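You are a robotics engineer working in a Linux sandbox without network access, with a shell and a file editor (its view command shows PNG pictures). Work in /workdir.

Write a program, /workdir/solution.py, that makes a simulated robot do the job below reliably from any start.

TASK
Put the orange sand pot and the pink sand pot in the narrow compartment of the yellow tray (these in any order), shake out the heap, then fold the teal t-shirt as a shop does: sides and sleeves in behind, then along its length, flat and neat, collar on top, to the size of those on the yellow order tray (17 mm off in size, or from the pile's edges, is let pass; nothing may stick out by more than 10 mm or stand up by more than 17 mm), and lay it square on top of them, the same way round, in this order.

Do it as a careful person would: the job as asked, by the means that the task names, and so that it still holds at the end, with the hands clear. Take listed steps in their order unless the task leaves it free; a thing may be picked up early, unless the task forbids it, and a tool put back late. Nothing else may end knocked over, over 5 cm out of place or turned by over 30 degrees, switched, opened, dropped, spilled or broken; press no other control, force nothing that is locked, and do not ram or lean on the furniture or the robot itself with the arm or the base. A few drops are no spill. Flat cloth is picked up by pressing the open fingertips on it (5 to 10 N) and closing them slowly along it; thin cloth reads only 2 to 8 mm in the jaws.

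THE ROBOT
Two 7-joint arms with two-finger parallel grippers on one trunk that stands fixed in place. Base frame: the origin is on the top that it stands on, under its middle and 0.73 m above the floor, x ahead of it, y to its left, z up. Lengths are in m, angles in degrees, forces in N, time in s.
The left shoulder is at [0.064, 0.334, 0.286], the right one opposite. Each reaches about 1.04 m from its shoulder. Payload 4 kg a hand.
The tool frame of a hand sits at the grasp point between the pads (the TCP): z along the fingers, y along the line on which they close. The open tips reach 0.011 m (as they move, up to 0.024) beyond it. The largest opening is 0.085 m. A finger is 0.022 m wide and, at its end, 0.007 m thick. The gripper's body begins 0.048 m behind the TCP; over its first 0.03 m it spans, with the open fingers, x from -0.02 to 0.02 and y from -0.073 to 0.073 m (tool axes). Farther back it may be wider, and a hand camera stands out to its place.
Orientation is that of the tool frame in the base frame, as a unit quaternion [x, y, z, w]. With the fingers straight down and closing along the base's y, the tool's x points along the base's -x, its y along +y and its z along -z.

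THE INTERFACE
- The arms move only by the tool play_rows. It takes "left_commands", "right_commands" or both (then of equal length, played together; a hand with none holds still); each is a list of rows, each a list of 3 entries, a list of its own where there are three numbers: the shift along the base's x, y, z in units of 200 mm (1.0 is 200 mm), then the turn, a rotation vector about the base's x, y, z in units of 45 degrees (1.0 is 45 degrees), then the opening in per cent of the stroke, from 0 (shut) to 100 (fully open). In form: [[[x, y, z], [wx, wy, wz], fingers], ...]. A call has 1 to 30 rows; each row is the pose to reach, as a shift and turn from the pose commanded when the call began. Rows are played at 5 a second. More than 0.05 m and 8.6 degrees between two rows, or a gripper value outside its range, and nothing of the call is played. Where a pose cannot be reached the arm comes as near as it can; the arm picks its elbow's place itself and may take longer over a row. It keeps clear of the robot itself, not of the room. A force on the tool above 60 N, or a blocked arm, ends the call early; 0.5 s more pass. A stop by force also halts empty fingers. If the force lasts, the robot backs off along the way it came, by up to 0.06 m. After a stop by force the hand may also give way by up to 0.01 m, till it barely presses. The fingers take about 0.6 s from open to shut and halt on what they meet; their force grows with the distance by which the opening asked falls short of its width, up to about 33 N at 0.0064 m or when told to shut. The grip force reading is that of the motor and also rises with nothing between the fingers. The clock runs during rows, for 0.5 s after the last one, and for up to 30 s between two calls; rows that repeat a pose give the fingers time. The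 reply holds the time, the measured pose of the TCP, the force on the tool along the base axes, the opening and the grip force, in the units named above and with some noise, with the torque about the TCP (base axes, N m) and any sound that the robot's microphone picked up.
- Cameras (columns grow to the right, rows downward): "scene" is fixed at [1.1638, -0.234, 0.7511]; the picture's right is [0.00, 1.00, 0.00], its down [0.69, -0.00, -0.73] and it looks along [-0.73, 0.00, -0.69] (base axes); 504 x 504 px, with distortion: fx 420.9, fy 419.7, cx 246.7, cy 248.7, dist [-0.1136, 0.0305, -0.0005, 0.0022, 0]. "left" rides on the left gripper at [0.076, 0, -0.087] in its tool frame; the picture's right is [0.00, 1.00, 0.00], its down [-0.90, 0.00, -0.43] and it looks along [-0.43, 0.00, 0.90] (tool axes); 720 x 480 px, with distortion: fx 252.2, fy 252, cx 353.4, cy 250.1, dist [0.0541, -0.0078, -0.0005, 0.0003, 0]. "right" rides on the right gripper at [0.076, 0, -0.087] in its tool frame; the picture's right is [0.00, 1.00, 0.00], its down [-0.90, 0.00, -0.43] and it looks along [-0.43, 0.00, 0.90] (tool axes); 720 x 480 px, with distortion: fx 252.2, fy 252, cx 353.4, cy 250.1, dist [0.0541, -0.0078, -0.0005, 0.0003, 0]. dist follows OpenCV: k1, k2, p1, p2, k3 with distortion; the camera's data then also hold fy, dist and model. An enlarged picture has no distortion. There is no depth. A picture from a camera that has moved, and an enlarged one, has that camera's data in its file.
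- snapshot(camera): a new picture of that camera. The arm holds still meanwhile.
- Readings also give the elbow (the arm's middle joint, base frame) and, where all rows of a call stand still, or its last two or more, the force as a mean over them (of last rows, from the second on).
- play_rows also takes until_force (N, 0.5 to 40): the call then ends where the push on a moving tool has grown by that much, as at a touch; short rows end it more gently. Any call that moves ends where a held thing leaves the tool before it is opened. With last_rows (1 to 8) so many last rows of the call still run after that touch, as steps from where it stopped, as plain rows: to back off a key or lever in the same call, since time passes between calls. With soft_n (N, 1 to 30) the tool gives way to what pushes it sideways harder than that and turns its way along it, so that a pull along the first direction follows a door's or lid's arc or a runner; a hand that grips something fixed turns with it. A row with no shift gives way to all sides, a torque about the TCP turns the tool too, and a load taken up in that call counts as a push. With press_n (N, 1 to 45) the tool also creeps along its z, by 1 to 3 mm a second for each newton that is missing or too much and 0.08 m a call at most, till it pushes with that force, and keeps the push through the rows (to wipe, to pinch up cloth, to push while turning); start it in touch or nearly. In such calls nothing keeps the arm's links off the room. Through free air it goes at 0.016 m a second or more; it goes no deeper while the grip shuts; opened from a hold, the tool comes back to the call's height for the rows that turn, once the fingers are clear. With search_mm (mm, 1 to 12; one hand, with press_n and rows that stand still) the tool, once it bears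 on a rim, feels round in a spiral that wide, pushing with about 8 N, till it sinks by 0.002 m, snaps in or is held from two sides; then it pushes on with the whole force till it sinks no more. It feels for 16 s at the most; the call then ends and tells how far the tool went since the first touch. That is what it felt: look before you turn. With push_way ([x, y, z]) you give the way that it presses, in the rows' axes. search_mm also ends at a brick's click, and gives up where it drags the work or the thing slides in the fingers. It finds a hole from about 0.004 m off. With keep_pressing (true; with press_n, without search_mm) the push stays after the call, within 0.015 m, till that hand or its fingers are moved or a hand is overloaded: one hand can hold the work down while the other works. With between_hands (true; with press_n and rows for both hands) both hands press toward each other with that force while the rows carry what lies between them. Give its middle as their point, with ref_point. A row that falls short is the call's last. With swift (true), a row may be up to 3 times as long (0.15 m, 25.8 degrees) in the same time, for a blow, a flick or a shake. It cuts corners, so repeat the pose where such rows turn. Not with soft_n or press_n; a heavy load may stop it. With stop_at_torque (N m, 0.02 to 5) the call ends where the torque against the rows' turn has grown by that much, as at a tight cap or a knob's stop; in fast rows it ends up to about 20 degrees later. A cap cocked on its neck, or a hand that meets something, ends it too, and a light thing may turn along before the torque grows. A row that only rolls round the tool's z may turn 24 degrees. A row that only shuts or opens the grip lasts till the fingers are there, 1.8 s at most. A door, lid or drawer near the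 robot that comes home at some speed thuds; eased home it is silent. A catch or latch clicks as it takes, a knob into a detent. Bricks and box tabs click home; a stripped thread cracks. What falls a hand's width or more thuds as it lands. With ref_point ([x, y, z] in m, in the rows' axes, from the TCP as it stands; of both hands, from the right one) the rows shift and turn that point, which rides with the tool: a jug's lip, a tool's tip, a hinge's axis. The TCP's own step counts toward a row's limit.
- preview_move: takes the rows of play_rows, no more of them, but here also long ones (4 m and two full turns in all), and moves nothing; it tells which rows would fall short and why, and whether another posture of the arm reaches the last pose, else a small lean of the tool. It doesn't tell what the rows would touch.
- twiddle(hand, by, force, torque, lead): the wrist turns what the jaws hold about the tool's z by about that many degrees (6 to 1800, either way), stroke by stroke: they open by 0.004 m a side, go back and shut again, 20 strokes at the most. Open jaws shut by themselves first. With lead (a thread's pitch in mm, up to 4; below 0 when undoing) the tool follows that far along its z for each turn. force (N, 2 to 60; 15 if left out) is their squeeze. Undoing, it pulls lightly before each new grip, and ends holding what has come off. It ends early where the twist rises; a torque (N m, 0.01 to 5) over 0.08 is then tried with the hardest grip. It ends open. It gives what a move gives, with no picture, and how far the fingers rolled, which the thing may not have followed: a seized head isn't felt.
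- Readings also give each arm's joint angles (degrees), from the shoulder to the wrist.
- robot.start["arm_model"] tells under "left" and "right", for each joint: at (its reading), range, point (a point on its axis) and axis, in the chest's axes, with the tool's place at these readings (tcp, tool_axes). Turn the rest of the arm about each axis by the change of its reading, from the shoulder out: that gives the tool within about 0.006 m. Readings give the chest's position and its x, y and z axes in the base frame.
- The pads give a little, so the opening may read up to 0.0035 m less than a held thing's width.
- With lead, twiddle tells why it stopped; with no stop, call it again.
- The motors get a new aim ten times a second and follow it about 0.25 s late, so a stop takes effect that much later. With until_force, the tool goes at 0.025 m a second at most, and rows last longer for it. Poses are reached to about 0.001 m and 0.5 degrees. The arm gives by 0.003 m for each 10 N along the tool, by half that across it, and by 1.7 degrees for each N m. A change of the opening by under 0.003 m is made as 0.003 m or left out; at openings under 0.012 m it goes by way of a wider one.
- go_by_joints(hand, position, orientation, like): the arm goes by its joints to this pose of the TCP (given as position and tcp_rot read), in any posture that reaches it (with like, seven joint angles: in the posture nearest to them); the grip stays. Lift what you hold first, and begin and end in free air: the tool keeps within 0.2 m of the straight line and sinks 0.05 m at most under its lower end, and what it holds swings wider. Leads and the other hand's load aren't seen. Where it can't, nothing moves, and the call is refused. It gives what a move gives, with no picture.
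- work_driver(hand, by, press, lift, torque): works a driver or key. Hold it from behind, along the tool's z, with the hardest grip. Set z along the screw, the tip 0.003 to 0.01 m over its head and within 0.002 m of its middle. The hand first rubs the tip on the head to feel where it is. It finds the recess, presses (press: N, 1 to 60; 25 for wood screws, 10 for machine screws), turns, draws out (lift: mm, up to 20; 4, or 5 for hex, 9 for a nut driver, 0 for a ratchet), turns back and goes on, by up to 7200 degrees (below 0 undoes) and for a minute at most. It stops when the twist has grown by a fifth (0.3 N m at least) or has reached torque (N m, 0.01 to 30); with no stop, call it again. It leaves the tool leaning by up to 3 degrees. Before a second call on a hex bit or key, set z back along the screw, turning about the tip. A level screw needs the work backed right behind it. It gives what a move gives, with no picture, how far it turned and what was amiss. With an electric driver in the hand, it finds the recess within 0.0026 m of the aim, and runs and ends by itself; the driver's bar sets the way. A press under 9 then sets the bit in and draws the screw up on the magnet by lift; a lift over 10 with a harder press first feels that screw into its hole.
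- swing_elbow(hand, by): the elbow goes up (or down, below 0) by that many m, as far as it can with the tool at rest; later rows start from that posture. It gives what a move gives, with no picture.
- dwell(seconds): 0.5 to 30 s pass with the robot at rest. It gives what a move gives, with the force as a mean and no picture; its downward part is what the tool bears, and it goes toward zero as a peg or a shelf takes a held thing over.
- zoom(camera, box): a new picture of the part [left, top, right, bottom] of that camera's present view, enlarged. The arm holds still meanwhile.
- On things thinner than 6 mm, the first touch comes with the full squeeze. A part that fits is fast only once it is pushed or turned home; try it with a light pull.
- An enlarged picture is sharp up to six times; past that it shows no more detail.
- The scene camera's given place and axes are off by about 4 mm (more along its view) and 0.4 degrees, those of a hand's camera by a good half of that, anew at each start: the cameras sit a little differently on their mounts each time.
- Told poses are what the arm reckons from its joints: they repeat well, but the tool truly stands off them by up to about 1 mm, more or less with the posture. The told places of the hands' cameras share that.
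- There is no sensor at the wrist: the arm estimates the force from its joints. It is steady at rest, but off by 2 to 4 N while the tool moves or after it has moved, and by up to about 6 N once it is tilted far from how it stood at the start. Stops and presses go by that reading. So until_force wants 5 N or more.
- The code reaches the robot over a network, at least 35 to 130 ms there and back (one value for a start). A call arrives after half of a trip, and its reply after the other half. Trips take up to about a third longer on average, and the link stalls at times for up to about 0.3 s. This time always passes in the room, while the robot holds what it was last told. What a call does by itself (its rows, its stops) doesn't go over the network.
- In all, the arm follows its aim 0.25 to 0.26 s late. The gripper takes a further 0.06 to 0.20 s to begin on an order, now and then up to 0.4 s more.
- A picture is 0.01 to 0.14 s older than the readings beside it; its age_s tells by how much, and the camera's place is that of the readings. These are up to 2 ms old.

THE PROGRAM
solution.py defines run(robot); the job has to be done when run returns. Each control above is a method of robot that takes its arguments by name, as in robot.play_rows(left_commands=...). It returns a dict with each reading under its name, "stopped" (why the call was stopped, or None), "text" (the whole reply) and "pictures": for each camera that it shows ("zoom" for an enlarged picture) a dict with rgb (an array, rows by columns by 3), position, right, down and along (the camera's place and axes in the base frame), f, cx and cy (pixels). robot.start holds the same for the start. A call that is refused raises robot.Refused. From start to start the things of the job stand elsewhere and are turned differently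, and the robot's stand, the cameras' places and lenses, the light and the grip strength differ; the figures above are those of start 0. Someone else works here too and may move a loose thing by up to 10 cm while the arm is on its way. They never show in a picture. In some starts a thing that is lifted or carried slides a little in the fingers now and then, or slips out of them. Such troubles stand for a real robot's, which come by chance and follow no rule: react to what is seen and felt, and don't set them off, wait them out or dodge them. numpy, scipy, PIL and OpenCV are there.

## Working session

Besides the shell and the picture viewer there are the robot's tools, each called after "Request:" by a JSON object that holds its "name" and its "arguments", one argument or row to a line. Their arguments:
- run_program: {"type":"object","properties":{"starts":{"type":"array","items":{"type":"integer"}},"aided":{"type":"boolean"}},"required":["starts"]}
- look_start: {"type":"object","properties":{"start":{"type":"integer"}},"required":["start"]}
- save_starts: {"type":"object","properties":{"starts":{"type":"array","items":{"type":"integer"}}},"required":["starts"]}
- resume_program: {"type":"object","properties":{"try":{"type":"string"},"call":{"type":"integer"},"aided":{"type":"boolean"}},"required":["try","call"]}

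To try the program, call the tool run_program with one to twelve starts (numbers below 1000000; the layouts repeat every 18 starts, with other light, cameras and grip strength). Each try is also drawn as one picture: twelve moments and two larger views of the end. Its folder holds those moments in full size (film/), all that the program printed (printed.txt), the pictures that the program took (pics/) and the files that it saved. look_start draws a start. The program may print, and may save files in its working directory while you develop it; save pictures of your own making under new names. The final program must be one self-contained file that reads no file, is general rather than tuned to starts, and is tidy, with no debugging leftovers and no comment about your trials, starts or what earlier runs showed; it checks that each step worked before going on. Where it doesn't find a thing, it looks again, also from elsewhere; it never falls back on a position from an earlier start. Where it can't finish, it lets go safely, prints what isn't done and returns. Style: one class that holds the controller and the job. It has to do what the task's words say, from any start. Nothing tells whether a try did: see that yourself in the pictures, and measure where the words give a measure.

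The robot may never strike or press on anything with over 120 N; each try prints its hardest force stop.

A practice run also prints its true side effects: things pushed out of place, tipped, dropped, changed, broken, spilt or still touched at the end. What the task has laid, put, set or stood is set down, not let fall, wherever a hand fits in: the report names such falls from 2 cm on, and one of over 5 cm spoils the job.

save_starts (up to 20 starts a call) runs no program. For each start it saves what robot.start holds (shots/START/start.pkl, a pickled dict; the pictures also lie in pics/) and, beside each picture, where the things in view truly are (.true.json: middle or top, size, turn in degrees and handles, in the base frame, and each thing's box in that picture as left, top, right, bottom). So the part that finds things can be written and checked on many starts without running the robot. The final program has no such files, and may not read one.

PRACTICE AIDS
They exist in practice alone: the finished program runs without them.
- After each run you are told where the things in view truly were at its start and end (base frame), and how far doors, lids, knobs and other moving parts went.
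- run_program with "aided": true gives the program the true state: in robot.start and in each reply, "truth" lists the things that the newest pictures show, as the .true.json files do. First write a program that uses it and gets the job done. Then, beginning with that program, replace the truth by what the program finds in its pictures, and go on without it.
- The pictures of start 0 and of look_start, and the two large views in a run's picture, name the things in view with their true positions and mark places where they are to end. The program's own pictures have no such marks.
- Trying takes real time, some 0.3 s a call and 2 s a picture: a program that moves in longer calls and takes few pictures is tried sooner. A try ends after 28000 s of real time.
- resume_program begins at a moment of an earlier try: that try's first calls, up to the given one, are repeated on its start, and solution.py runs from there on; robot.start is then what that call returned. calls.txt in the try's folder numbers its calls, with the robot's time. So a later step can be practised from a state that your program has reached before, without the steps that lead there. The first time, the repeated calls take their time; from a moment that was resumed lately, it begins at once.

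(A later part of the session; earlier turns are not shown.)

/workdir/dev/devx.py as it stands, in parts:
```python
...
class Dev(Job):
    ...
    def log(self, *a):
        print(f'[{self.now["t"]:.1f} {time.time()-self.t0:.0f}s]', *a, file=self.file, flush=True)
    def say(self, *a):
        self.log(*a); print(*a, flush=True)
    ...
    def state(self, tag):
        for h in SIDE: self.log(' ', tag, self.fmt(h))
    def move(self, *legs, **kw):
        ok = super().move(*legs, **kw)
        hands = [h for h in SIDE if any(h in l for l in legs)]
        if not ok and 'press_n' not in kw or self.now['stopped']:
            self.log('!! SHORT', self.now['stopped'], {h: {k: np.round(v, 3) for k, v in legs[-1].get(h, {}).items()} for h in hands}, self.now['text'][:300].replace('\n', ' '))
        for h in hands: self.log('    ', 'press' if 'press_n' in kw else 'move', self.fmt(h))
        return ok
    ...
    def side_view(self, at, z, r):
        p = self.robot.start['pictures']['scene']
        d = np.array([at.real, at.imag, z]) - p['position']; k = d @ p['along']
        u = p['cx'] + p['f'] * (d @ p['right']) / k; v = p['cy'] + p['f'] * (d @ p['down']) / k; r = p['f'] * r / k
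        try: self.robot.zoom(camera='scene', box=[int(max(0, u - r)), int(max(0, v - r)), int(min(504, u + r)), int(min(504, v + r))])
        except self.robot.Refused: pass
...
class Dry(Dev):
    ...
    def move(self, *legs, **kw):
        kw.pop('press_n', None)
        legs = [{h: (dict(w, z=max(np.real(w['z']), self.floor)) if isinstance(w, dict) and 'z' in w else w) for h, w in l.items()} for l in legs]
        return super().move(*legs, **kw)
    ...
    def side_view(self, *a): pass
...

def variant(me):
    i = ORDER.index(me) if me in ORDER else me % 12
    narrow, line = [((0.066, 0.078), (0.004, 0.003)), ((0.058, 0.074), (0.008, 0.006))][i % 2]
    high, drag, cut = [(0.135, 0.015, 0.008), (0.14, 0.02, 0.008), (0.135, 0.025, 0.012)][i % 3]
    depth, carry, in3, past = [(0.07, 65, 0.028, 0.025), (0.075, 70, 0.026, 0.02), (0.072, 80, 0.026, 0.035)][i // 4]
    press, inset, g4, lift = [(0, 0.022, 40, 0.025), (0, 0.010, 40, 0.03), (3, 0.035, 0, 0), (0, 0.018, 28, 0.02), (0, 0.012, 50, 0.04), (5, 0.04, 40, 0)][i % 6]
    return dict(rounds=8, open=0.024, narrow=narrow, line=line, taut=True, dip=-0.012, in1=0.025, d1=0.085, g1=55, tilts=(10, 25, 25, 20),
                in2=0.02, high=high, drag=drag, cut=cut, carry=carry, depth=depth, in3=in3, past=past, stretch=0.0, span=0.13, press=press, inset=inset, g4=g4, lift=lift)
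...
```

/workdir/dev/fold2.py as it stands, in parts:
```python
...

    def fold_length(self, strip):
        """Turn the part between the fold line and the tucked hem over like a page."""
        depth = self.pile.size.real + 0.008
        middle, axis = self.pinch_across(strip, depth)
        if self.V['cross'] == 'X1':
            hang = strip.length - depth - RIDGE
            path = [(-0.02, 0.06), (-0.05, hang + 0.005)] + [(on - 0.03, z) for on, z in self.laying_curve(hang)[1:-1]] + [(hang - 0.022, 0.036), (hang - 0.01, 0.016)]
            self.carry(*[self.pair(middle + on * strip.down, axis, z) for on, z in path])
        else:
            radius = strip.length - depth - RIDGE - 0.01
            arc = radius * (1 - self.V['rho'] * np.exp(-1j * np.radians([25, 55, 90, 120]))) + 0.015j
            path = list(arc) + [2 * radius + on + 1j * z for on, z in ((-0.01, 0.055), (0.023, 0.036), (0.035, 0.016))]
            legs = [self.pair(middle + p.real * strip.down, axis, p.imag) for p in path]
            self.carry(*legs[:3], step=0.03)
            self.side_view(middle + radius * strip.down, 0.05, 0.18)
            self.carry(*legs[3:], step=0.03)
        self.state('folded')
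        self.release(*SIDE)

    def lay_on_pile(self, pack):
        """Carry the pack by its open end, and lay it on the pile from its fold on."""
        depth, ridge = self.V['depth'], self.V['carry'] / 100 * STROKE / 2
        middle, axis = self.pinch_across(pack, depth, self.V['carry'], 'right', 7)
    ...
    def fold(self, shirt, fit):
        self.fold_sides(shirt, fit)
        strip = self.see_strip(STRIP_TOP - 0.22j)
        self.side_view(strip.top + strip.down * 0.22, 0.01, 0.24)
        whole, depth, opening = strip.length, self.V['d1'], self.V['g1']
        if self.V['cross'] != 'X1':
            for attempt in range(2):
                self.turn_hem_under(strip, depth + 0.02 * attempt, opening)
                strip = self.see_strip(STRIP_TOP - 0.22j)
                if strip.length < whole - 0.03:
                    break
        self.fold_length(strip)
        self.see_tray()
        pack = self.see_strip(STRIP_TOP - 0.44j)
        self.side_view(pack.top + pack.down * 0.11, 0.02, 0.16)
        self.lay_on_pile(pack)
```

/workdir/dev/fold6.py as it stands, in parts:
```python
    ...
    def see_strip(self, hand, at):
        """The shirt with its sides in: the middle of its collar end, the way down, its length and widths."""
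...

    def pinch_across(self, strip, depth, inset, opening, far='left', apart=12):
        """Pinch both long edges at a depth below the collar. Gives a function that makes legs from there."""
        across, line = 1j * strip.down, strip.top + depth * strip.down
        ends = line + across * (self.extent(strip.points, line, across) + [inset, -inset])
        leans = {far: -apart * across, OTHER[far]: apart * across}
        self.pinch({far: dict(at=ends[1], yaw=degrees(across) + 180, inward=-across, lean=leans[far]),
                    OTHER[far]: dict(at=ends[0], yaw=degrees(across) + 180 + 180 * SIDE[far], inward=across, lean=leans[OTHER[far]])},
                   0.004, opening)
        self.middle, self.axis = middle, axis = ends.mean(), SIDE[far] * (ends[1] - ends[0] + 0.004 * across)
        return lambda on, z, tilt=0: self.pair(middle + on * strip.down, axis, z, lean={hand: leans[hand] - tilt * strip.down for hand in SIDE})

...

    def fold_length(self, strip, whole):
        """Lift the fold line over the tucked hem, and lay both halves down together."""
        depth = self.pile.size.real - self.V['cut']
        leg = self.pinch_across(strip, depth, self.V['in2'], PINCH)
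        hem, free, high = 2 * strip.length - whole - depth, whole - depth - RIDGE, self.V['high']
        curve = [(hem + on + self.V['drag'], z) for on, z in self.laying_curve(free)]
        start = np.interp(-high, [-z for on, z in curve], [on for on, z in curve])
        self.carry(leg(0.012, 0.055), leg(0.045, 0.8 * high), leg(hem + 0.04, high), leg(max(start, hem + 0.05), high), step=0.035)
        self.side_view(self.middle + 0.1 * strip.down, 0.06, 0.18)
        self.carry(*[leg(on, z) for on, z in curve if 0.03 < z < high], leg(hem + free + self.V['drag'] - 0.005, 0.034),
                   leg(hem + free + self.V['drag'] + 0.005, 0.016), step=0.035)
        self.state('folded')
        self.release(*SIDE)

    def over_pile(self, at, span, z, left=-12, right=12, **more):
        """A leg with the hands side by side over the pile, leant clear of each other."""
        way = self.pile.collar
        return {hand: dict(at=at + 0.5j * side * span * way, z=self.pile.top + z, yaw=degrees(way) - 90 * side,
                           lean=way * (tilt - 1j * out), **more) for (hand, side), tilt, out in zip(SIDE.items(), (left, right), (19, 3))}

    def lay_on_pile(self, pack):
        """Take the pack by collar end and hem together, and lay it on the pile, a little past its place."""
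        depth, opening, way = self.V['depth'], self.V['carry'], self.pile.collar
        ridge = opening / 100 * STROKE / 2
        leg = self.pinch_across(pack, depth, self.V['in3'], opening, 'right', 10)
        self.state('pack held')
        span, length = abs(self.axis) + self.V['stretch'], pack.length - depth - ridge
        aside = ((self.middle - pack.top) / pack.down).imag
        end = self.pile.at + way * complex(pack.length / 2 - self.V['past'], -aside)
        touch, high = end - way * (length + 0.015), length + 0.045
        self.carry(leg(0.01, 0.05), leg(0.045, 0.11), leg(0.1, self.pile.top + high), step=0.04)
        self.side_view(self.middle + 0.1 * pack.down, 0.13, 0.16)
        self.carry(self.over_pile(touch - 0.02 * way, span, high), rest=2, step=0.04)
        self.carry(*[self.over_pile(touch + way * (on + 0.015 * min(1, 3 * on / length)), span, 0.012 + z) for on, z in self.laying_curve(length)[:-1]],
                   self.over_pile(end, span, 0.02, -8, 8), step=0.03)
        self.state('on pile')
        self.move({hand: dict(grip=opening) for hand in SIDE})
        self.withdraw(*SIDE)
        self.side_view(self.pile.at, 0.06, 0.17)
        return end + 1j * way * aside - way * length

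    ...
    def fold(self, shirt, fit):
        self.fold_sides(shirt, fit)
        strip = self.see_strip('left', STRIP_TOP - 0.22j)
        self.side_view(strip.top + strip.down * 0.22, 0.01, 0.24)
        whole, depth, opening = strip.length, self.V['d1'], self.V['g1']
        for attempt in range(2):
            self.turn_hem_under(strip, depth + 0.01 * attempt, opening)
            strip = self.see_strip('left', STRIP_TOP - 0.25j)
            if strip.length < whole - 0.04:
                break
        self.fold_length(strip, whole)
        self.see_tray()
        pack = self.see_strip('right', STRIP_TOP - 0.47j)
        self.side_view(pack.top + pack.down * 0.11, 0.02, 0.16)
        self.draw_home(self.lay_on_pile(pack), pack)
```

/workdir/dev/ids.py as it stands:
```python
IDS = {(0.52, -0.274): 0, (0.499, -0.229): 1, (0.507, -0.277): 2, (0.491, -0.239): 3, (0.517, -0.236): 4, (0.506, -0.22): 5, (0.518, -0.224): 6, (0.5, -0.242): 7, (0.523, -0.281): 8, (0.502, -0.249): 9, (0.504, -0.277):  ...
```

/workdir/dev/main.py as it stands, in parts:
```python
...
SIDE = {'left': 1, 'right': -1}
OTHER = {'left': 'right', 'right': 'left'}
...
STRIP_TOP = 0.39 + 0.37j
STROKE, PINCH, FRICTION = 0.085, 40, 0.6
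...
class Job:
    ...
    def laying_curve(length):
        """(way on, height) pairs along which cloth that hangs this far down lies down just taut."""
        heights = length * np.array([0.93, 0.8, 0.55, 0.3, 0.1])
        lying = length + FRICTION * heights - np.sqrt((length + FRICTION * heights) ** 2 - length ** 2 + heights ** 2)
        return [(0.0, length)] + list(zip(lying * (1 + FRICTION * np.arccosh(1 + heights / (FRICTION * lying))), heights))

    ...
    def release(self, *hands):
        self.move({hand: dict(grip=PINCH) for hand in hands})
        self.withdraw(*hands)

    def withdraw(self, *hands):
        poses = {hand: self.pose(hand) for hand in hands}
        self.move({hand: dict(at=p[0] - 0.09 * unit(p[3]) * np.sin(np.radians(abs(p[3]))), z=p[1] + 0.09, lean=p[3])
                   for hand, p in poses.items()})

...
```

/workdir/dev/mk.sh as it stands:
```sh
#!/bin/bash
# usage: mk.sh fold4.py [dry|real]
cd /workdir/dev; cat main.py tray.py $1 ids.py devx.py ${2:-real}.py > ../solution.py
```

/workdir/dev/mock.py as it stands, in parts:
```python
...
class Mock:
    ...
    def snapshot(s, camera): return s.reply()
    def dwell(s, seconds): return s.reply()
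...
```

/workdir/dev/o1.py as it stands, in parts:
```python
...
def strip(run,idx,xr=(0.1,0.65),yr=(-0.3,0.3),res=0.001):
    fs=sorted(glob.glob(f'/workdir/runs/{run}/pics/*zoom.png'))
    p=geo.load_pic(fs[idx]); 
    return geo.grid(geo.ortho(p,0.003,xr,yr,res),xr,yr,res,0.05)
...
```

View /tmp/m.png

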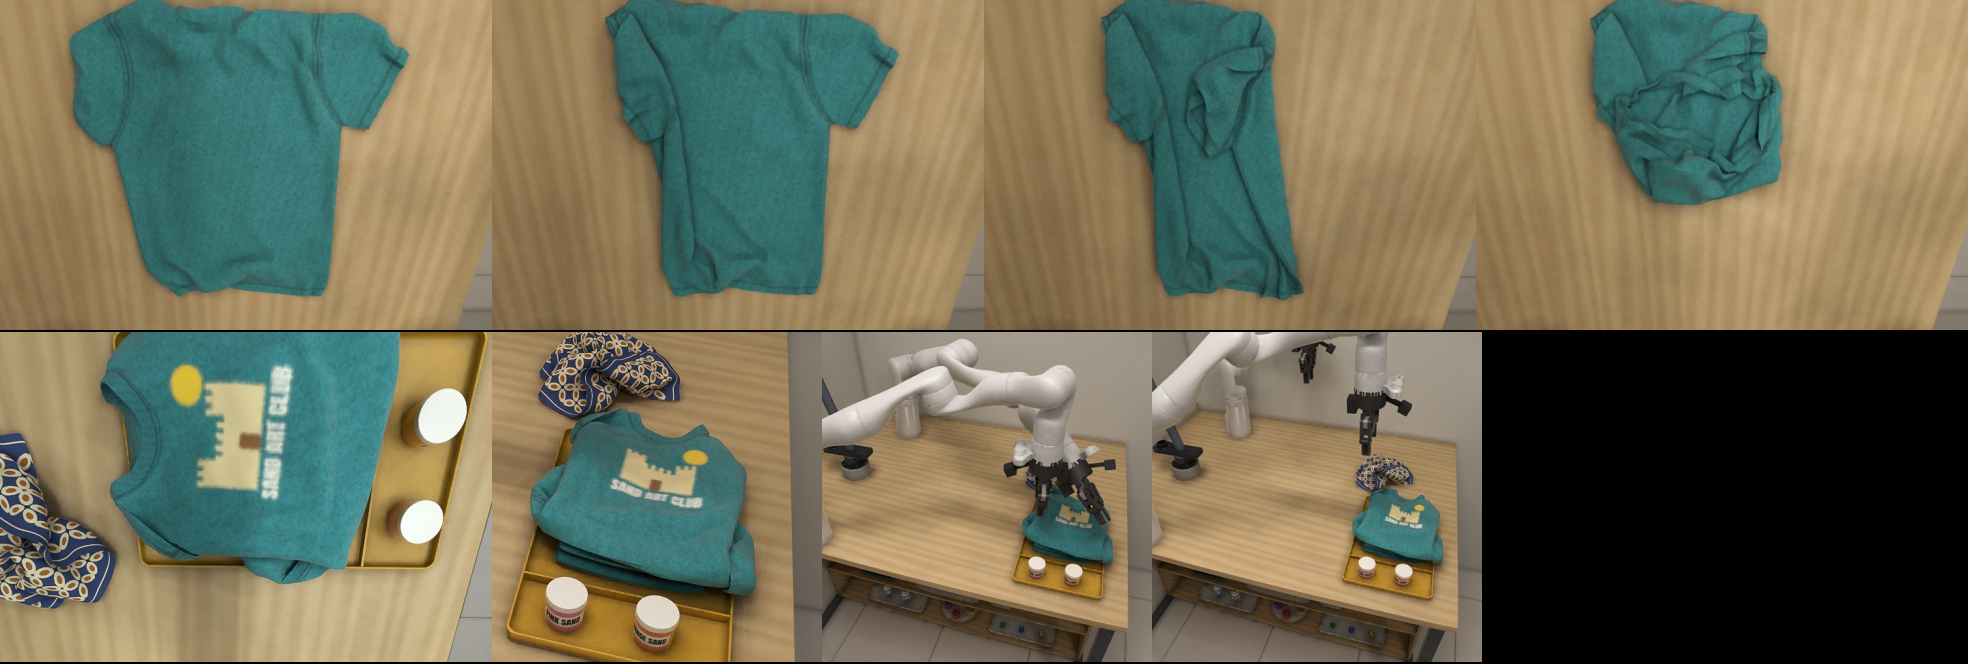

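```bash
cd /workdir/dev; cat > tab.py <<'E'
import sys,re,glob,numpy as np
keys=sys.argv[2].split(',')
for run in sys.argv[1].split(','):
  for D in sorted(glob.glob(f'/workdir/runs/{run}_start*'),key=lambda d:int(d.split('start')[1])):
    L=open(D+'/log.txt').read().split('\n')
    V=eval(L[0][L[0].index('{'):]); t=None; S=[]
    for l in L:
        if '] truth' in l: t=eval(l[l.index('{'):l.rindex('}')+1])
        if '] strip' in l:
            m=re.search(r'strip \((.*?)\) (\S+) len (\S+) widths (.*)',l); top=complex(m[1]); d=np.exp(1j*np.radians(float(m[2]))); w=eval(m[4])
            S.append((float(m[3]),w,t['top_z'],[((complex(*p[:2])-top)/d,p[2]) for p in t['own_corners']]))
    if len(S)<3: continue
    P=[s for s in S if s[0]<0.28]
    if not P: continue
    a,p=S[0],P[0]; b=S[S.index(p)-1]
    print(D[14:].replace('_start','/').ljust(7),' '.join(str(V.get(k)) for k in keys),f'| W0 {a[1][1]*1e3:.0f} {a[1][6]*1e3:.0f} {a[1][-1]*1e3:.0f} tuck {1e3*(a[0]-b[0]):.0f} | L {p[0]*1e3:.0f} W {max(p[1])*1e3:.0f} {p[1][-1]*1e3:.0f} top {p[2]*1e3:.0f} |',' '.join(f'({1e3*q.real:.0f},{1e3*q.imag:.0f},{1e3*z:.0f})' for q,z in p[3]))
E
head -1 ../runs/012_start0/log.txt; head -1 ../runs/013_start0/log.txt;  python3 tab.py 012,013,014,015,016 high,drag,d1,g1,in2
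```

```text
[0.0 0s] 0 {'rounds': 5, 'hem': -0.005, 'open': 0.019, 'quick': True, 'narrow': (0.03, 0.044), 'cross': 'X3', 'd1': 0.065, 'g1': 65, 'rho': 0.9, 'depth': 0.046, 'carry': 40, 'lean': (16-20j)}
[0.0 0s] 0 {'rounds': 7, 'open': 0.019, 'narrow': (0.03, 0.044), 'taut': False, 'dip': 0.01, 'in1': 0.04, 'd1': 0.085, 'g1': 55, 'step1': 0.04, 'in2': 0.02, 'high': 0.125, 'drag': 0.01, 'side': 1, 'carry': 60, 'margin': 0.006, 'tilt': 0, 'depth': 0.058, 'over': 0.035}
012/2   None None 0.065 65 None | W0 174 176 188 tuck 61 | L 229 W 199 181 top 43 | (107,-38,18) (107,60,15) (90,-22,31) (79,41,2)
012/4   None None 0.065 65 None | W0 182 178 186 tuck 61 | L 227 W 198 192 top 44 | (113,-39,22) (128,53,31) (113,-23,22) (103,51,5)
012/5   None None 0.085 55 None | W0 178 178 176 tuck 75 | L 237 W 198 190 top 38 | (70,-65,21) (94,47,11) (97,-12,15) (84,44,13)
012/6   None None 0.065 65 None | W0 180 180 184 tuck 105 | L 246 W 200 186 top 41 | (109,-65,21) (144,40,25) (97,5,28) (84,43,1)
012/14  None None 0.085 55 None | W0 178 182 180 tuck 77 | L 232 W 194 190 top 48 | (112,-43,21) (112,55,16) (97,-10,24) (84,45,1)
012/16  None None 0.075 80 None | W0 186 186 172 tuck 73 | L 225 W 196 186 top 54 | (104,2,13) (107,32,17) (100,-0,41) (86,33,4)
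013/0   0.125 0.01 0.085 55 0.02 | W0 176 174 180 tuck 80 | L 240 W 195 185 top 43 | (96,-51,15) (103,55,12) (85,-7,16) (72,48,1)
013/1   0.14 0.015 0.085 55 0.02 | W0 176 180 192 tuck 81 | L 243 W 200 192 top 35 | (64,-56,6) (81,74,3) (87,-11,20) (72,36,2)
013/2   0.155 0.015 0.085 55 0.02 | W0 190 188 202 tuck 69 | L 232 W 230 204 top 40 | (47,-38,5) (70,94,5) (76,8,13) (78,26,5)
013/3   0.125 0.01 0.085 55 0.035 | W0 184 192 196 tuck 69 | L 241 W 217 198 top 43 | (65,-54,5) (119,84,21) (86,-19,13) (105,31,21)
013/4   0.155 0.015 0.095 45 0.02 | W0 198 202 192 tuck 90 | L 247 W 248 218 top 38 | (71,-111,6) (98,86,16) (110,11,13) (84,-12,3)
013/5   0.125 0.01 0.085 55 0.035 | W0 184 188 190 tuck 75 | L 250 W 206 200 top 41 | (88,-59,11) (105,64,25) (110,-15,16) (75,33,3)
013/6   0.14 0.015 0.085 55 0.035 | W0 188 190 182 tuck 51 | L 241 W 214 202 top 43 | (93,-31,23) (79,53,19) (98,-25,34) (93,0,12)
013/7   0.14 0.015 0.095 45 0.035 | W0 194 200 206 tuck 88 | L 242 W 226 220 top 38 | (65,-82,7) (79,67,10) (87,-11,20) (81,2,5)
013/8   0.155 0.015 0.085 55 0.035 | W0 186 192 190 tuck 76 | L 234 W 219 203 top 48 | (52,-52,7) (92,89,3) (81,2,6) (97,16,5)
013/11  0.155 0.015 0.085 55 0.035 | W0 200 206 186 tuck 81 | L 242 W 224 208 top 39 | (77,-70,13) (85,58,11) (100,-1,22) (81,12,4)
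013/14  0.125 0.01 0.095 45 0.02 | W0 176 178 192 tuck 125 | L 265 W 202 190 top 42 | (248,-67,16) (136,36,7) (131,-42,8) (103,39,5)
013/16  0.14 0.015 0.085 55 0.02 | W0 174 170 190 tuck 73 | L 242 W 207 203 top 40 | (79,-41,17) (94,68,16) (93,-20,24) (81,26,6)
014/1   0.15 0.015 0.085 55 0.02 | W0 178 182 174 tuck 56 | L 232 W 225 195 top 38 | (41,-54,9) (60,67,12) (82,12,18) (51,15,10)
014/3   0.15 0.015 0.085 55 0.02 | W0 174 176 160 tuck 63 | L 231 W 216 192 top 50 | (70,14,7) (84,33,2) (89,-19,35) (72,14,11)
014/4   0.17 0.015 0.085 55 0.02 | W0 172 176 180 tuck 84 | L 235 W 212 192 top 40 | (45,-26,14) (69,68,14) (93,7,22) (99,12,5)
014/6   0.135 0.012 0.085 55 0.02 | W0 174 172 188 tuck 81 | L 228 W 198 184 top 39 | (60,-51,17) (90,50,19) (89,-49,21) (79,44,8)
014/7   0.17 0.015 0.085 55 0.02 | W0 172 174 182 tuck 74 | L 230 W 253 204 top 39 | (21,-75,8) (51,81,4) (38,27,1) (80,-2,5)
014/8   0.15 0.025 0.085 55 0.02 | W0 168 170 180 tuck 84 | L 230 W 198 182 top 38 | (52,-24,6) (84,52,10) (90,-24,22) (95,38,20)
014/11  0.15 0.015 0.085 55 0.02 | W0 172 174 168 tuck 82 | L 225 W 200 188 top 39 | (50,-34,9) (101,49,22) (94,-16,18) (81,49,9)
014/14  0.17 0.015 0.085 55 0.02 | W0 170 174 192 tuck 86 | L 222 W 208 194 top 37 | (48,-51,16) (38,57,11) (105,-2,18) (95,22,5)
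014/16  0.15 0.025 0.085 55 0.02 | W0 176 174 170 tuck 69 | L 213 W 214 192 top 45 | (63,-51,21) (61,57,17) (86,-20,29) (50,16,11)
015/0   0.135 0.02 0.085 55 0.02 | W0 176 176 154 tuck 77 | L 229 W 205 185 top 48 | (87,-69,29) (89,67,26) (69,-35,38) (71,25,4)
015/1   0.145 0.025 0.085 55 0.02 | W0 170 172 176 tuck 74 | L 225 W 220 184 top 45 | (50,-80,12) (55,73,10) (70,-18,24) (55,30,7)
015/2   0.14 0.025 0.085 55 0.02 | W0 166 168 164 tuck 58 | L 222 W 217 179 top 43 | (37,-53,4) (49,71,16) (107,-32,35) (37,10,3)
015/3   0.135 0.02 0.085 55 0.02 | W0 174 178 174 tuck 81 | L 228 W 204 192 top 36 | (34,-58,7) (85,55,20) (98,-36,23) (76,35,6)
015/4   0.14 0.025 0.085 55 0.02 | W0 178 178 182 tuck 84 | L 231 W 230 204 top 41 | (54,-47,5) (76,50,17) (76,-9,21) (58,12,3)
015/5   0.135 0.02 0.085 55 0.02 | W0 174 176 170 tuck 58 | L 227 W 200 192 top 40 | (48,-34,13) (87,57,16) (80,-41,28) (91,35,9)
015/6   0.145 0.025 0.085 55 0.02 | W0 180 170 160 tuck 69 | L 232 W 218 190 top 40 | (55,-41,11) (53,58,8) (84,-13,23) (46,25,3)
015/7   0.145 0.025 0.085 55 0.02 | W0 170 172 186 tuck 72 | L 231 W 216 184 top 34 | (62,-46,15) (58,78,5) (83,-32,17) (47,12,6)
015/8   0.14 0.025 0.085 55 0.02 | W0 172 170 166 tuck 73 | L 219 W 204 184 top 43 | (49,-62,21) (64,63,21) (85,-24,29) (80,35,9)
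015/14  0.135 0.02 0.085 55 0.02 | W0 168 168 156 tuck 72 | L 218 W 192 184 top 46 | (69,-31,27) (94,60,32) (104,-35,38) (76,38,18)
015/16  0.145 0.025 0.085 55 0.02 | W0 174 178 162 tuck 70 | L 220 W 215 185 top 41 | (56,-42,16) (68,51,11) (74,-3,29) (72,24,4)
016/0   0.135 0.015 0.085 55 0.02 | W0 164 166 178 tuck 78 | L 235 W 197 177 top 40 | (60,-26,12) (93,55,19) (77,-29,21) (91,43,21)
016/1   0.14 0.02 0.085 55 0.02 | W0 178 174 190 tuck 80 | L 241 W 208 205 top 38 | (53,-41,17) (99,79,19) (84,-19,31) (62,28,3)
016/2   0.135 0.025 0.085 55 0.02 | W0 164 168 154 tuck 84 | L 226 W 203 173 top 43 | (52,-46,13) (85,33,21) (65,2,23) (54,28,5)
016/3   0.135 0.015 0.085 55 0.02 | W0 172 176 188 tuck 93 | L 226 W 222 188 top 44 | (67,-39,17) (71,55,13) (83,-28,26) (42,9,2)
016/4   0.135 0.025 0.085 55 0.02 | W0 178 186 168 tuck 75 | L 236 W 214 200 top 45 | (98,-25,25) (85,49,22) (93,-16,26) (100,9,15)
016/5   0.135 0.015 0.085 55 0.02 | W0 170 174 170 tuck 77 | L 226 W 202 188 top 42 | (63,-45,18) (97,35,19) (105,-38,22) (60,33,6)
016/6   0.14 0.02 0.085 55 0.02 | W0 168 170 166 tuck 75 | L 232 W 193 179 top 39 | (60,-44,19) (105,61,22) (112,-46,32) (88,52,21)
016/7   0.14 0.02 0.085 55 0.02 | W0 168 170 154 tuck 83 | L 220 W 192 174 top 47 | (72,-73,10) (80,23,12) (78,-61,32) (63,30,8)
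016/8   0.135 0.025 0.085 55 0.02 | W0 174 178 180 tuck 80 | L 218 W 211 191 top 45 | (63,-61,12) (71,51,22) (63,-26,17) (71,35,17)
016/11  0.135 0.025 0.085 55 0.02 | W0 168 168 164 tuck 58 | L 225 W 215 173 top 42 | (55,-53,21) (81,99,13) (77,-25,29) (41,20,5)
016/14  0.135 0.015 0.085 55 0.02 | W0 170 170 182 tuck 80 | L 224 W 208 186 top 40 | (58,-54,16) (60,53,17) (86,-18,32) (82,23,19)
016/16  0.14 0.02 0.085 55 0.02 | W0 178 178 164 tuck 81 | L 222 W 210 188 top 42 | (54,-42,13) (59,60,15) (78,-6,30) (77,23,16)
```

```bash
cd /workdir/dev; for d in 009_start0 010_start1 011_start0 011_start1; do head -2 ../runs/$d/log.txt | cut -c1-80; tail -1 ../runs/$d/log.txt | cut -c1-60; done; grep -n "strip\|pinch\|DONE" ../runs/016_start7/log.txt | cut -c1-150 | tail -12; grep zoom ../runs/016_start7/calls.txt | tail -16 | tr '\n' ';'; cat dry.py t5.py | head -50
```

```text
[0.0 0s] 0 {'rounds': 5, 'hem': -0.005, 'open': 0.019, 'quick': True, 'narrow': 
[12.5 16s]      move l (0.400,0.340,0.2000) yaw 90 lean (-0,-0) gap 0.0851 F [-0
[229.4 314s] done
[0.0 0s] 1 {'rounds': 5, 'hem': 0.01, 'open': 0.019, 'quick': True, 'narrow': (0
[13.3 17s]      move l (0.399,0.341,0.2008) yaw 90 lean (0,0) gap 0.0853 F [-0.4
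[227.2 314s] done
72:[106.2 638s] pinch {'left': (0.538+0.102j), 'right': (0.518-0.172j)} ()
96:[140.6 928s] pinch {'left': (0.211+0.122j), 'right': (0.2-0.115j)} ()
120:[175.6 1215s] SPREAD DONE
121:[175.6 1215s] pinch {'left': (0.151+0.064j), 'right': (0.529+0.05j)} ()
145:[213.7 1527s] strip (0.386+0.358j) -88.6 len 0.443 widths [0.168, 0.168, 0.168, 0.168, 0.168, 0.17, 0.17, 0.166, 0.164, 0.158, 0.156, 0.15, 0.154]
146:[213.7 1528s] pinch {'left': (0.448+0.002j), 'right': (0.344-0.001j)} (0.004, 55)
166:[251.0 1862s] strip (0.391+0.273j) -89.6 len 0.36 widths [0.168, 0.166, 0.166, 0.168, 0.168, 0.172, 0.172, 0.17, 0.168, 0.166]
167:[251.0 1862s] pinch {'left': (0.457+0.06j), 'right': (0.325+0.059j)} (0.004, 40)
192:[288.4 2379s] strip (0.392-0.043j) -90.3 len 0.22 widths [0.192, 0.19, 0.186, 0.182, 0.178, 0.174]
193:[288.4 2380s] pinch {'right': (0.461-0.115j), 'left': (0.323-0.115j)} (0.004, 80)
216:[318.4 2934s] pinch {'left': (0.621-0.158j), 'right': (0.751-0.152j)} (0.05, 50, False)
235:[334.8 3219s] PILE DONE
89 175.6 s zoom;102 213.8 s zoom;103 213.8 s zoom;115 251.0 s zoom;123 270.5 s zoom;129 286.0 s zoom;132 288.4 s zoom;133 288.5 s zoom;141 310.3 s zoom;146 318.4 s zoom;156 340.3 s zoom;159 342.6 s zoom;160 342.7 s zoom;165 356.1 s zoom;168 358.9 s zoom;169 358.9 s zoom;
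def run(robot, floor=0.125):
    s = Dry(robot); s.floor = floor
    me = IDS[tuple(s.thing('orange sand pot')['centre'][:2])]
    s.V = variant(me); s.log(me, s.V)
    s.true_pile(); s.script(me)
    s.ready('right',180); s.ready('left',90)
    shirt, fit = s.spread()
    s.fold(shirt, fit)
    s.say('done')
import sys,os; sys.path[:0]=['/workdir','/workdir/dev']; os.chdir('/workdir/tmp')
import solution as S, mock
for i in map(int,sys.argv[1:]):
    print('=====',i); m=mock.Mock(i); S.run(m,0.0); print(m.st['t'],m.n); os.system('grep -E "] pass|SHORT|strip|refit" log.txt | cut -c1-200')head: cannot open '../runs/009_start0/log.txt' for reading: No such file or directory
tail: cannot open '../runs/009_start0/log.txt' for reading: No such file or directory
head: cannot open '../runs/010_start1/log.txt' for reading: No such file or directory
tail: cannot open '../runs/010_start1/log.txt' for reading: No such file or directory
```

```bash
cd /workdir/dev; cat mock.py | head -80; cat cl.py
```

```text
import numpy as np, pickle, json
from scipy.spatial.transform import Rotation as Rot
class Refused(Exception): pass
SH = {'left': np.array([0.064, 0.334, 0.286]), 'right': np.array([0.064, -0.334, 0.286])}
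def margins(h, p, r):
    z = r.apply([0, 0, 1]); w = p - 0.3095 * z - SH[h]; d = np.linalg.norm(w)
    if not 0.15 < d < 0.733: return d, 180, 0, w + SH[h], SH[h]
    u = w / d; up = np.array([0, 0, 1.0]) - u * u[2]; up /= np.linalg.norm(up)
    a = (0.421 ** 2 - 0.314 ** 2 + d * d) / (2 * d); e = a * u + np.sqrt(0.421 ** 2 - a * a) * up
    f = w - e; n = np.cross(up, u); x = r.apply([1, 0, 0])
    ref = -np.cross(n, z); q7 = np.degrees(np.arctan2(x @ np.cross(z, ref), x @ ref))
    return d, np.degrees(np.arccos(f @ z / 0.314)), q7, w + SH[h], e + SH[h]
def balls(h, p, r):
    d, q6, q7, w, e = margins(h, p, r)
    B = [(SH[h] + (e - SH[h]) * t, 0.05) for t in np.linspace(0, 1, 8)] + [(e + (w - e) * t, 0.045) for t in np.linspace(0, 1, 8)]
    B += [(p + r.apply([0, 0, -k]), 0.043) for k in np.linspace(0.09, 0.3, 7)] + [(p + r.apply([0.076, 0, -0.087]), 0.022), (p + r.apply([0.05, 0, -0.17]), 0.03)]
    B += [(p + r.apply([0, k, -0.06]), 0.02) for k in (-0.045, 0, 0.045)] + [(SH[h] * [1, 1, k], 0.05) for k in (0.1, 0.4, 0.7)]
    return np.array([b[0] for b in B]), np.array([b[1] for b in B])
class Mock:
    Refused = Refused
    def __init__(s, i):
        s.start = pickle.load(open(f'/workdir/shots/{i}/start.pkl', 'rb'))
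        s.start['truth'] = json.load(open(f'/workdir/shots/{i}/pics/000_scene.true.json'))['things']
        s.st = dict(s.start); s.n = 0
    def reply(s):
        s.n += 1
        return dict(s.st, stopped=None)
    def go_by_joints(s, hand, position, orientation, like=None):
        s.st[hand + '_position'] = position; s.st[hand + '_tcp_rot'] = orientation; return s.reply()
    def play_rows(s, left_commands=None, right_commands=None, **kw):
        import traceback
        who = [f.name for f in traceback.extract_stack() if f.name not in ('move', 'play_rows', '<module>', 'run')][-2:]
        tr = {}; warn = {}
        if left_commands and right_commands: assert len(left_commands) == len(right_commands)
        for h, rows in (('left', left_commands), ('right', right_commands)):
            if not rows: continue
            assert 1 <= len(rows) <= 30
            json.dumps(rows)
            p0 = np.array(s.st[h + '_position']); r0 = Rot.from_quat(s.st[h + '_tcp_rot']); pp, rr = p0, r0
            m = 3 if kw.get('swift') else 1
            tr[h] = []
            for d, w, g in rows:
                p = p0 + 0.2 * np.array(d); r = Rot.from_rotvec(np.radians(45 * np.array(w))) * r0
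                assert np.linalg.norm(p - pp) <= 0.05 * m and np.degrees((r * rr.inv()).magnitude()) <= 8.6 * m and 0 <= g <= 100, (h, p - pp, np.degrees((r * rr.inv()).magnitude()))
                pp, rr = p, r; tr[h].append((p, r))
                dd, q6, q7, w, e = margins(h, p, r)
                if not (0.247 < dd < 0.728 and q6 < 114): warn['reach' + h] = (p.round(3), round(dd, 3), round(q6))
                if abs(q7) > 168: warn['q7' + h] = (p.round(3), round(q7))
                if h == 'left' and max(e[1], w[1]) > 0.40: warn['wall'] = (p.round(3), e.round(2), w.round(2))
            s.st[h + '_position'] = pp.tolist(); s.st[h + '_tcp_rot'] = rr.as_quat().tolist(); s.st[h + '_finger_gap'] = max(0.004, g * 0.00085)
            n = len(rows)
        worst = 0.025
        for k in range(n):
            (a, ra), (b, rb) = [balls(h, *(tr[h][k] if h in tr else (np.array(s.st[h + '_position']), Rot.from_quat(s.st[h + '_tcp_rot'])))) for h in ('left', 'right')]
            D = np.linalg.norm(a[:, None] - b, axis=-1) - ra[:, None] - rb
            if D.min() < worst: worst = D.min(); warn['arms'] = (round(float(worst), 3), tuple(int(v) for v in np.unravel_index(D.argmin(), D.shape)), a[16].round(2), b[16].round(2))
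        if warn: print('  !!', s.n, who, warn)
        s.st['t'] += 0.2 * n + 0.6
        return s.reply()
    def snapshot(s, camera): return s.reply()
    def dwell(s, seconds): return s.reply()
    def zoom(s, camera, box):
        r = s.reply(); r['pictures'] = {'zoom': s.start['pictures'][camera]}; return r
import sys; sys.path[:0]=['/tmp','/workdir/dev']
import numpy as np, mock, new as S, itertools
J=S.Job.__new__(S.Job)
def clear(pl,pr):
    pl=J.within_reach('left',pl); pr=J.within_reach('right',pr)
    (a,ra),(b,rb)=[mock.balls(h,*J.tool(p)) for h,p in (('left',pl),('right',pr))]
    return (np.linalg.norm(a[:,None]-b,axis=-1)-ra[:,None]-rb).min(),pl[3],pr[3]
piles=[(0.685-0.124j,3),(0.772-0.102j,0),(0.744-0.134j,4),(0.77-0.115j,-13),(0.723-0.126j,-6)]
for name,(on,z) in dict(end=(0.03,0.06),mid=(-0.05,0.16),touch=(-0.15,0.23)).items():
  print(name)
  for L,R in [(27,3),(27,3+15j),(20-10j,3+15j),(15-15j,0+10j),(15-20j,0),(20,25j),(15-10j,-5+10j),(38,5+10j),(38+10j,10+20j),(10-25j,-5)]:
    out=[]
    for at,t in piles:
        way=1j*np.exp(1j*np.radians(t)); ac=-1j*way; m=at+way*on
        c,l,r=clear(np.array([m-0.068*ac,z,t,L*ac,0]),np.array([m+0.068*ac,z,180+t,R*ac,0]))
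        out.append(f'{c*1e3:4.0f} L{(l/ac).real:3.0f},{(l/ac).imag:3.0f} R{(r/ac).real:3.0f},{(r/ac).imag:3.0f}')
    print(f'{str(L):9} {str(R):9}',' | '.join(out))
```

```bash
cd /workdir/dev; python3 - <<'E'
s=open('fold6.py').read()
a=s.index('    def fold_length'); b=s.index('    def over_pile')
new='''    def fold_length(self, strip):
        """Turn the strip over its tucked hem by the shoulders, and lay the upper half back on the lower."""
        depth, opening, length = self.V['zd'], self.V['zg'], self.pile.size.real + self.V['long']
        ridge = opening / 100 * STROKE / 2
        leg = self.pinch_across(strip, depth, self.V['in2'], opening, self.V['far'])
        pivot = strip.length - depth
        rise, top = pivot - ridge, length - depth - ridge + 0.008
        end = 2 * (strip.length - length) + ridge - 0.004
        low = top + self.V['zdip']
        curve = self.laying_curve(rise)
        lead = pivot + np.interp(-low, [-z for on, z in curve], [on for on, z in curve]) - self.V['slack']
        self.carry(leg(0.05, 0.06), leg(0.16 + self.V['peel'], 0.16), leg(pivot + self.V['peel'], rise - self.V['under']), step=0.04)
        self.side_view(self.middle + pivot * strip.down, 0.14, 0.22)
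        self.carry(*[leg(pivot + on - self.V['slack'], z) for on, z in curve[2:] if z > low + 0.02], leg(lead, low), step=0.04)
        self.side_view(self.middle + 0.4 * strip.down, 0.08, 0.2)
        tilt = self.V['ztilt']
        self.carry(*[leg(end + top - on, z + 0.015, tilt * on / top) for on, z in self.laying_curve(top)[:-1]], leg(end, 0.022, tilt), step=0.035)
        self.state('folded')
        self.side_view(self.middle + 0.35 * strip.down, 0.03, 0.16)
        self.release(*SIDE)

'''
s=s[:a]+new+s[b:]
s=s.replace("self.fold_length(strip, whole)","self.fold_length(strip)")
open('fold7.py','w').write(s)
d=open('devx.py').read()
a=d.index('def variant'); 
d=d[:a]+'''BASE = dict(rounds=10, open=0.024, narrow=(0.058, 0.07), line=(0.008, 0.005), taut=True, dip=-0.012, in1=0.025, d1=0.085, g1=55, tilts=(10, 25, 25, 20),
            in2=0.024, zd=0.045, zg=40, long=0.004, far='left', zdip=-0.025, slack=0.015, peel=0.01, under=0.015, ztilt=25,
            carry=55, depth=0.052, in3=0.026, past=0.02, stretch=0.0, span=0.13, press=0, inset=0.012, g4=45, lift=0.035)
def variant(me):
    i = ORDER.index(me) if me in ORDER else me % 12
    return dict(BASE)
ORDER = [0, 1, 4, 5, 6, 11, 14, 16, 2, 3, 7, 8]
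'''
open('devx.py','w').write(d)
E
./mk.sh fold7.py dry; python3 t5.py 0 1 | grep -v "'wall'\|] strip\|] pass\|q7right" | cut -c1-260
```

```text
===== 0
  !! 83 ['pinch', 'pinch'] {'arms': (0.005, (4, 15), array([0.48, 0.24, 0.23]), array([0.3 , 0.24, 0.23]))}
  !! 84 ['pinch', 'pinch'] {'arms': (0.014, (4, 15), array([0.48, 0.24, 0.19]), array([0.3 , 0.24, 0.19]))}
done
175.4 116
===== 1
  !! 83 ['pinch', 'pinch'] {'arms': (0.005, (4, 15), array([0.48, 0.24, 0.23]), array([0.3 , 0.24, 0.23]))}
  !! 84 ['pinch', 'pinch'] {'arms': (0.014, (4, 15), array([0.48, 0.24, 0.19]), array([0.3 , 0.24, 0.19]))}
done
174.20000000000002 116
```

```bash
cd /workdir/dev; python3 - <<'E'
s=open('fold7.py').read()
s=s.replace("far='left', apart=12):","far='left', apart=(12, 12)):").replace("{far: -apart * across, OTHER[far]: apart * across}","{far: -apart[0] * across, OTHER[far]: apart[1] * across}")
s=s.replace("opening, self.V['far'])","opening, 'left', (17, 4))").replace("'right', 10)","'right', (10, 10))")
open('fold7.py','w').write(s)
E
cat > res.py <<'E'

def run(robot):
    import traceback
    pics = {c: robot.snapshot(camera=c)['pictures'][c] for c in ('left', 'right', 'scene')}
    start = dict(robot.dwell(seconds=0.5), pictures=pics)
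    class R:
        def __getattr__(s, k): return start if k == 'start' else getattr(robot, k)
    s = Dev(R())
    s.V = dict(BASE); s.log(0, s.V)
    s.grip = {h: 100.0 if start[h + '_finger_gap'] > 0.08 else 40.0 for h in SIDE}
    try:
        STEPS(s)
    except Exception:
        s.say(traceback.format_exc()[-400:])
    s.say('done')

def STEPS(s):
    s.pile = SimpleNamespace(at=0.686 - 0.127j, collar=np.exp(1j * np.radians(92)), size=0.222 + 0.184j, top=0.046)
    strip = s.see_strip('left', STRIP_TOP - 0.25j)
    s.fold_length(strip)
    pack = s.see_strip('right', STRIP_TOP - 0.47j)
    s.side_view(pack.top + pack.down * 0.11, 0.02, 0.16)
E
grep "POTS DONE" ../runs/016_start7/log.txt | cut -c1-500; ./mk.sh fold7.py dry; python3 t5.py 0 | grep -v "'wall'\|] strip\|] pass\|q7right" | cut -c1-260; ./mk.sh fold7.py res
```

```text
[54.6 76s] POTS DONE namespace(at=np.complex128(0.6860890643786682-0.16927101740613493j), way=np.complex128(-0.03918561331727882+0.999231948900442j), size=(0.3598222396440025+0.23054904657377973j), near=np.float64(0.5643723754882812), narrow=np.complex128(0.6913756393522142-0.3040785185942143j)) namespace(at=np.complex128(0.6850038412069369-0.12809788988837006j), size=(0.2216539242576095+0.1821548736611791j), top=0.046, collar=np.complex128(-0.03918561331727882+0.999231948900442j))
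===== 0
  !! 83 ['pinch', 'pinch'] {'arms': (0.019, (5, 15), array([0.49, 0.24, 0.22]), array([0.31, 0.24, 0.23]))}
  !! 84 ['pinch', 'pinch'] {'arms': (0.024, (4, 15), array([0.49, 0.24, 0.19]), array([0.31, 0.24, 0.19]))}
done
175.4 116
```

Request:
{"name": "resume_program", "arguments": {
  "try": "016_start7",
  "call": 115,
  "aided": true
}}

```text
start 7: the program ran to its end; ended at 290 s after 25 calls; force stops 0; side effects: none; picture: runs/017_start7/film.png
truly, at the start (base frame, m): orange sand pot middle [0.5, -0.242, 0.022], turned 15.0 degrees; narrow compartment of the yellow tray top [0.692, -0.302, 0.004], turned 2.0 degrees; pink sand pot middle [0.51, -0.123, 0.022], turned 4.0 degrees; teal t-shirt middle [0.253, -0.165, 0.032], its own corners (two of the hem, then the upper outer ends) [[0.249, -0.086, 0.001], [0.258, -0.158, 0.001], [0.155, -0.214, 0.001], [0.33, -0.11, 0.001]], the middle of its top edge [0.231, -0.249, 0.005], 20% lying open; folded teal t-shirt middle [0.685, -0.124, 0.035], turned 3.0 degrees; folded teal t-shirt middle [0.684, -0.126, 0.014], turned 2.0 degrees
truly, at the end (base frame, m): orange sand pot middle [0.736, -0.299, 0.026], turned 14.0 degrees; narrow compartment of the yellow tray top [0.692, -0.302, 0.004], turned 2.0 degrees; pink sand pot middle [0.646, -0.304, 0.026], turned 3.0 degrees; teal t-shirt middle [0.395, -0.135, 0.015], its own corners (two of the hem, then the upper outer ends) [[0.308, -0.014, 0.002], [0.426, -0.036, 0.003], [0.535, -0.199, 0.003], [0.272, -0.187, 0.014]], the middle of its top edge [0.429, -0.037, 0.027], 32% lying open; batik mat middle [0.692, 0.179, 0.023], its own corners [[0.651, 0.261, 0.001], [0.79, 0.179, 0.002], [0.739, 0.233, 0.026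], [0.625, 0.121, 0.001]], 22% lying open
done
```

```bash
cd /workdir/dev; cat > rv.py <<'E'
# all zooms of a resumed run: python3 rv.py 017_start7 H cols [slice]
import sys,glob,cv2,numpy as np
D='/workdir/runs/'+sys.argv[1]; H=int(sys.argv[2]); n=int(sys.argv[3])
fs=sorted(glob.glob(D+'/pics/*_zoom.png'))
if len(sys.argv)>4: fs=eval('fs['+sys.argv[4]+']')
ims=[cv2.imread(f) for f in fs]; ims=[cv2.resize(i,(int(i.shape[1]*H/i.shape[0]),H),interpolation=cv2.INTER_AREA) for i in ims]
rows=[np.hstack(ims[i:i+n]) for i in range(0,len(ims),n)]; W=max(r.shape[1] for r in rows)
cv2.imwrite('/tmp/m.png',np.vstack([np.pad(r,((0,2),(0,W-r.shape[1]),(0,0))) for r in rows]))
E
python3 rv.py 017_start7 380 4 -6:; grep "strip\|SHORT\|folded" ../runs/017_start7/log.txt | cut -c1-200
```

```text
[254.8 3s] strip (0.39+0.273j) -89.5 len 0.361 widths [0.168, 0.168, 0.168, 0.168, 0.17, 0.17, 0.172, 0.172, 0.168, 0.166]
[278.9 107s]   folded l (0.457,-0.053,0.0221) yaw 181 lean (-16,23) gap 0.0016 F [0.4, -0.9, -0.5] q [47, 74, 4, 31, 0, 103, -46] el [0.34, 0.04, 0.4]
[278.9 107s]   folded r (0.334,-0.054,0.0217) yaw 361 lean (4,25) gap 0.002 F [-1.1, 1.2, -0.2] q [3, 40, -34, 136, -3, -7, 157] el [0.33, -0.32, 0.61]
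[289.9 131s] strip (0.382-0.011j) -83.8 len 0.22 widths [0.203, 0.234, 0.253, 0.265, 0.263, 0.245]
```

View /tmp/m.png

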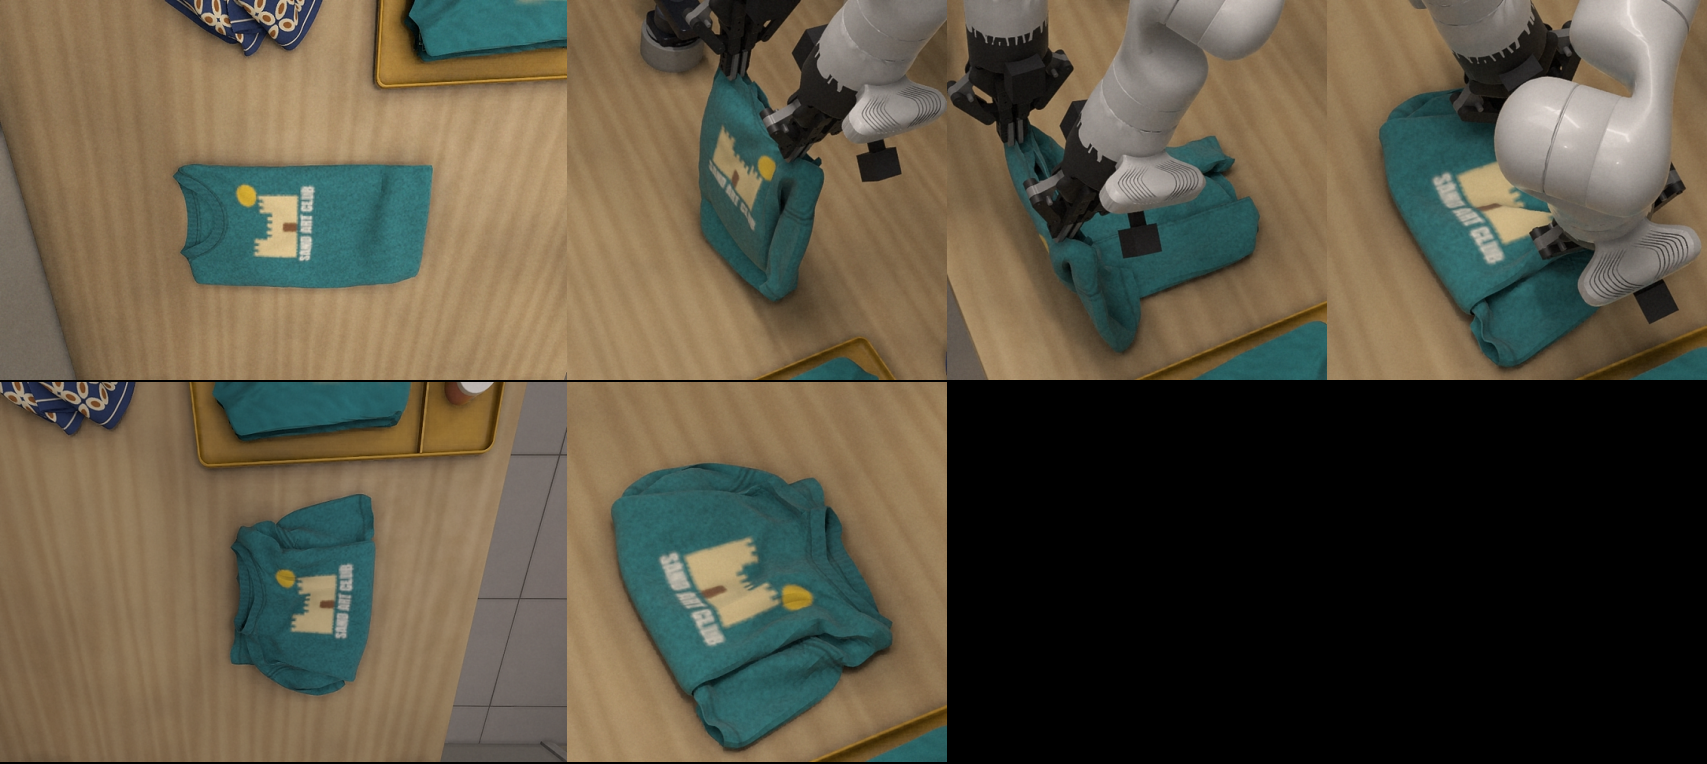

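```bash
cd /workdir/dev; python3 - <<'E'
s=open('fold7.py').read()
s=s.replace("""        self.side_view(self.middle + 0.35 * strip.down, 0.03, 0.16)
        self.release(*SIDE)
""","""        if self.V['unpinch']:
            self.move(leg(end, 0.008, self.V['utilt']))
            self.state('down')
            self.move({hand: dict(spot, grip=opening) for hand, spot in leg(end - ridge, 0.001, self.V['utilt']).items()}, step=0.006)
            self.state('open')
            self.withdraw(*SIDE)
        else:
            self.release(*SIDE)
""")
open('fold7.py','w').write(s)
E
cat >> devx.py <<'E'
BASE.update(zd=0.068, zg=70, in2=0.04, unpinch=True, utilt=5, ztilt=30)
E
./mk.sh fold7.py res
```

```text
(no output)
```

Request:
{"name": "resume_program", "arguments": {
  "try": "016_start7",
  "call": 115,
  "aided": true
}}

```text
start 7: the program ran to its end; ended at 293 s after 25 calls; force stops 0; side effects: none; picture: runs/018_start7/film.png
truly, at the start (base frame, m): orange sand pot middle [0.5, -0.242, 0.022], turned 15.0 degrees; narrow compartment of the yellow tray top [0.692, -0.302, 0.004], turned 2.0 degrees; pink sand pot middle [0.51, -0.123, 0.022], turned 4.0 degrees; teal t-shirt middle [0.253, -0.165, 0.032], its own corners (two of the hem, then the upper outer ends) [[0.249, -0.086, 0.001], [0.258, -0.158, 0.001], [0.155, -0.214, 0.001], [0.33, -0.11, 0.001]], the middle of its top edge [0.231, -0.249, 0.005], 20% lying open; folded teal t-shirt middle [0.685, -0.124, 0.035], turned 3.0 degrees; folded teal t-shirt middle [0.684, -0.126, 0.014], turned 2.0 degrees
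truly, at the end (base frame, m): orange sand pot middle [0.736, -0.299, 0.026], turned 14.0 degrees; narrow compartment of the yellow tray top [0.692, -0.302, 0.004], turned 2.0 degrees; pink sand pot middle [0.646, -0.304, 0.026], turned 3.0 degrees; teal t-shirt middle [0.389, -0.112, 0.016], its own corners (two of the hem, then the upper outer ends) [[0.298, -0.016, 0.002], [0.413, -0.036, 0.003], [0.334, -0.088, 0.016], [0.44, -0.091, 0.009]], the middle of its top edge [0.418, -0.022, 0.004], 25% lying open; batik mat middle [0.692, 0.179, 0.023], its own corners [[0.651, 0.261, 0.001], [0.79, 0.179, 0.002], [0.739, 0.233, 0.026], [0.625, 0.121, 0.001]], 22% lying open
done
```

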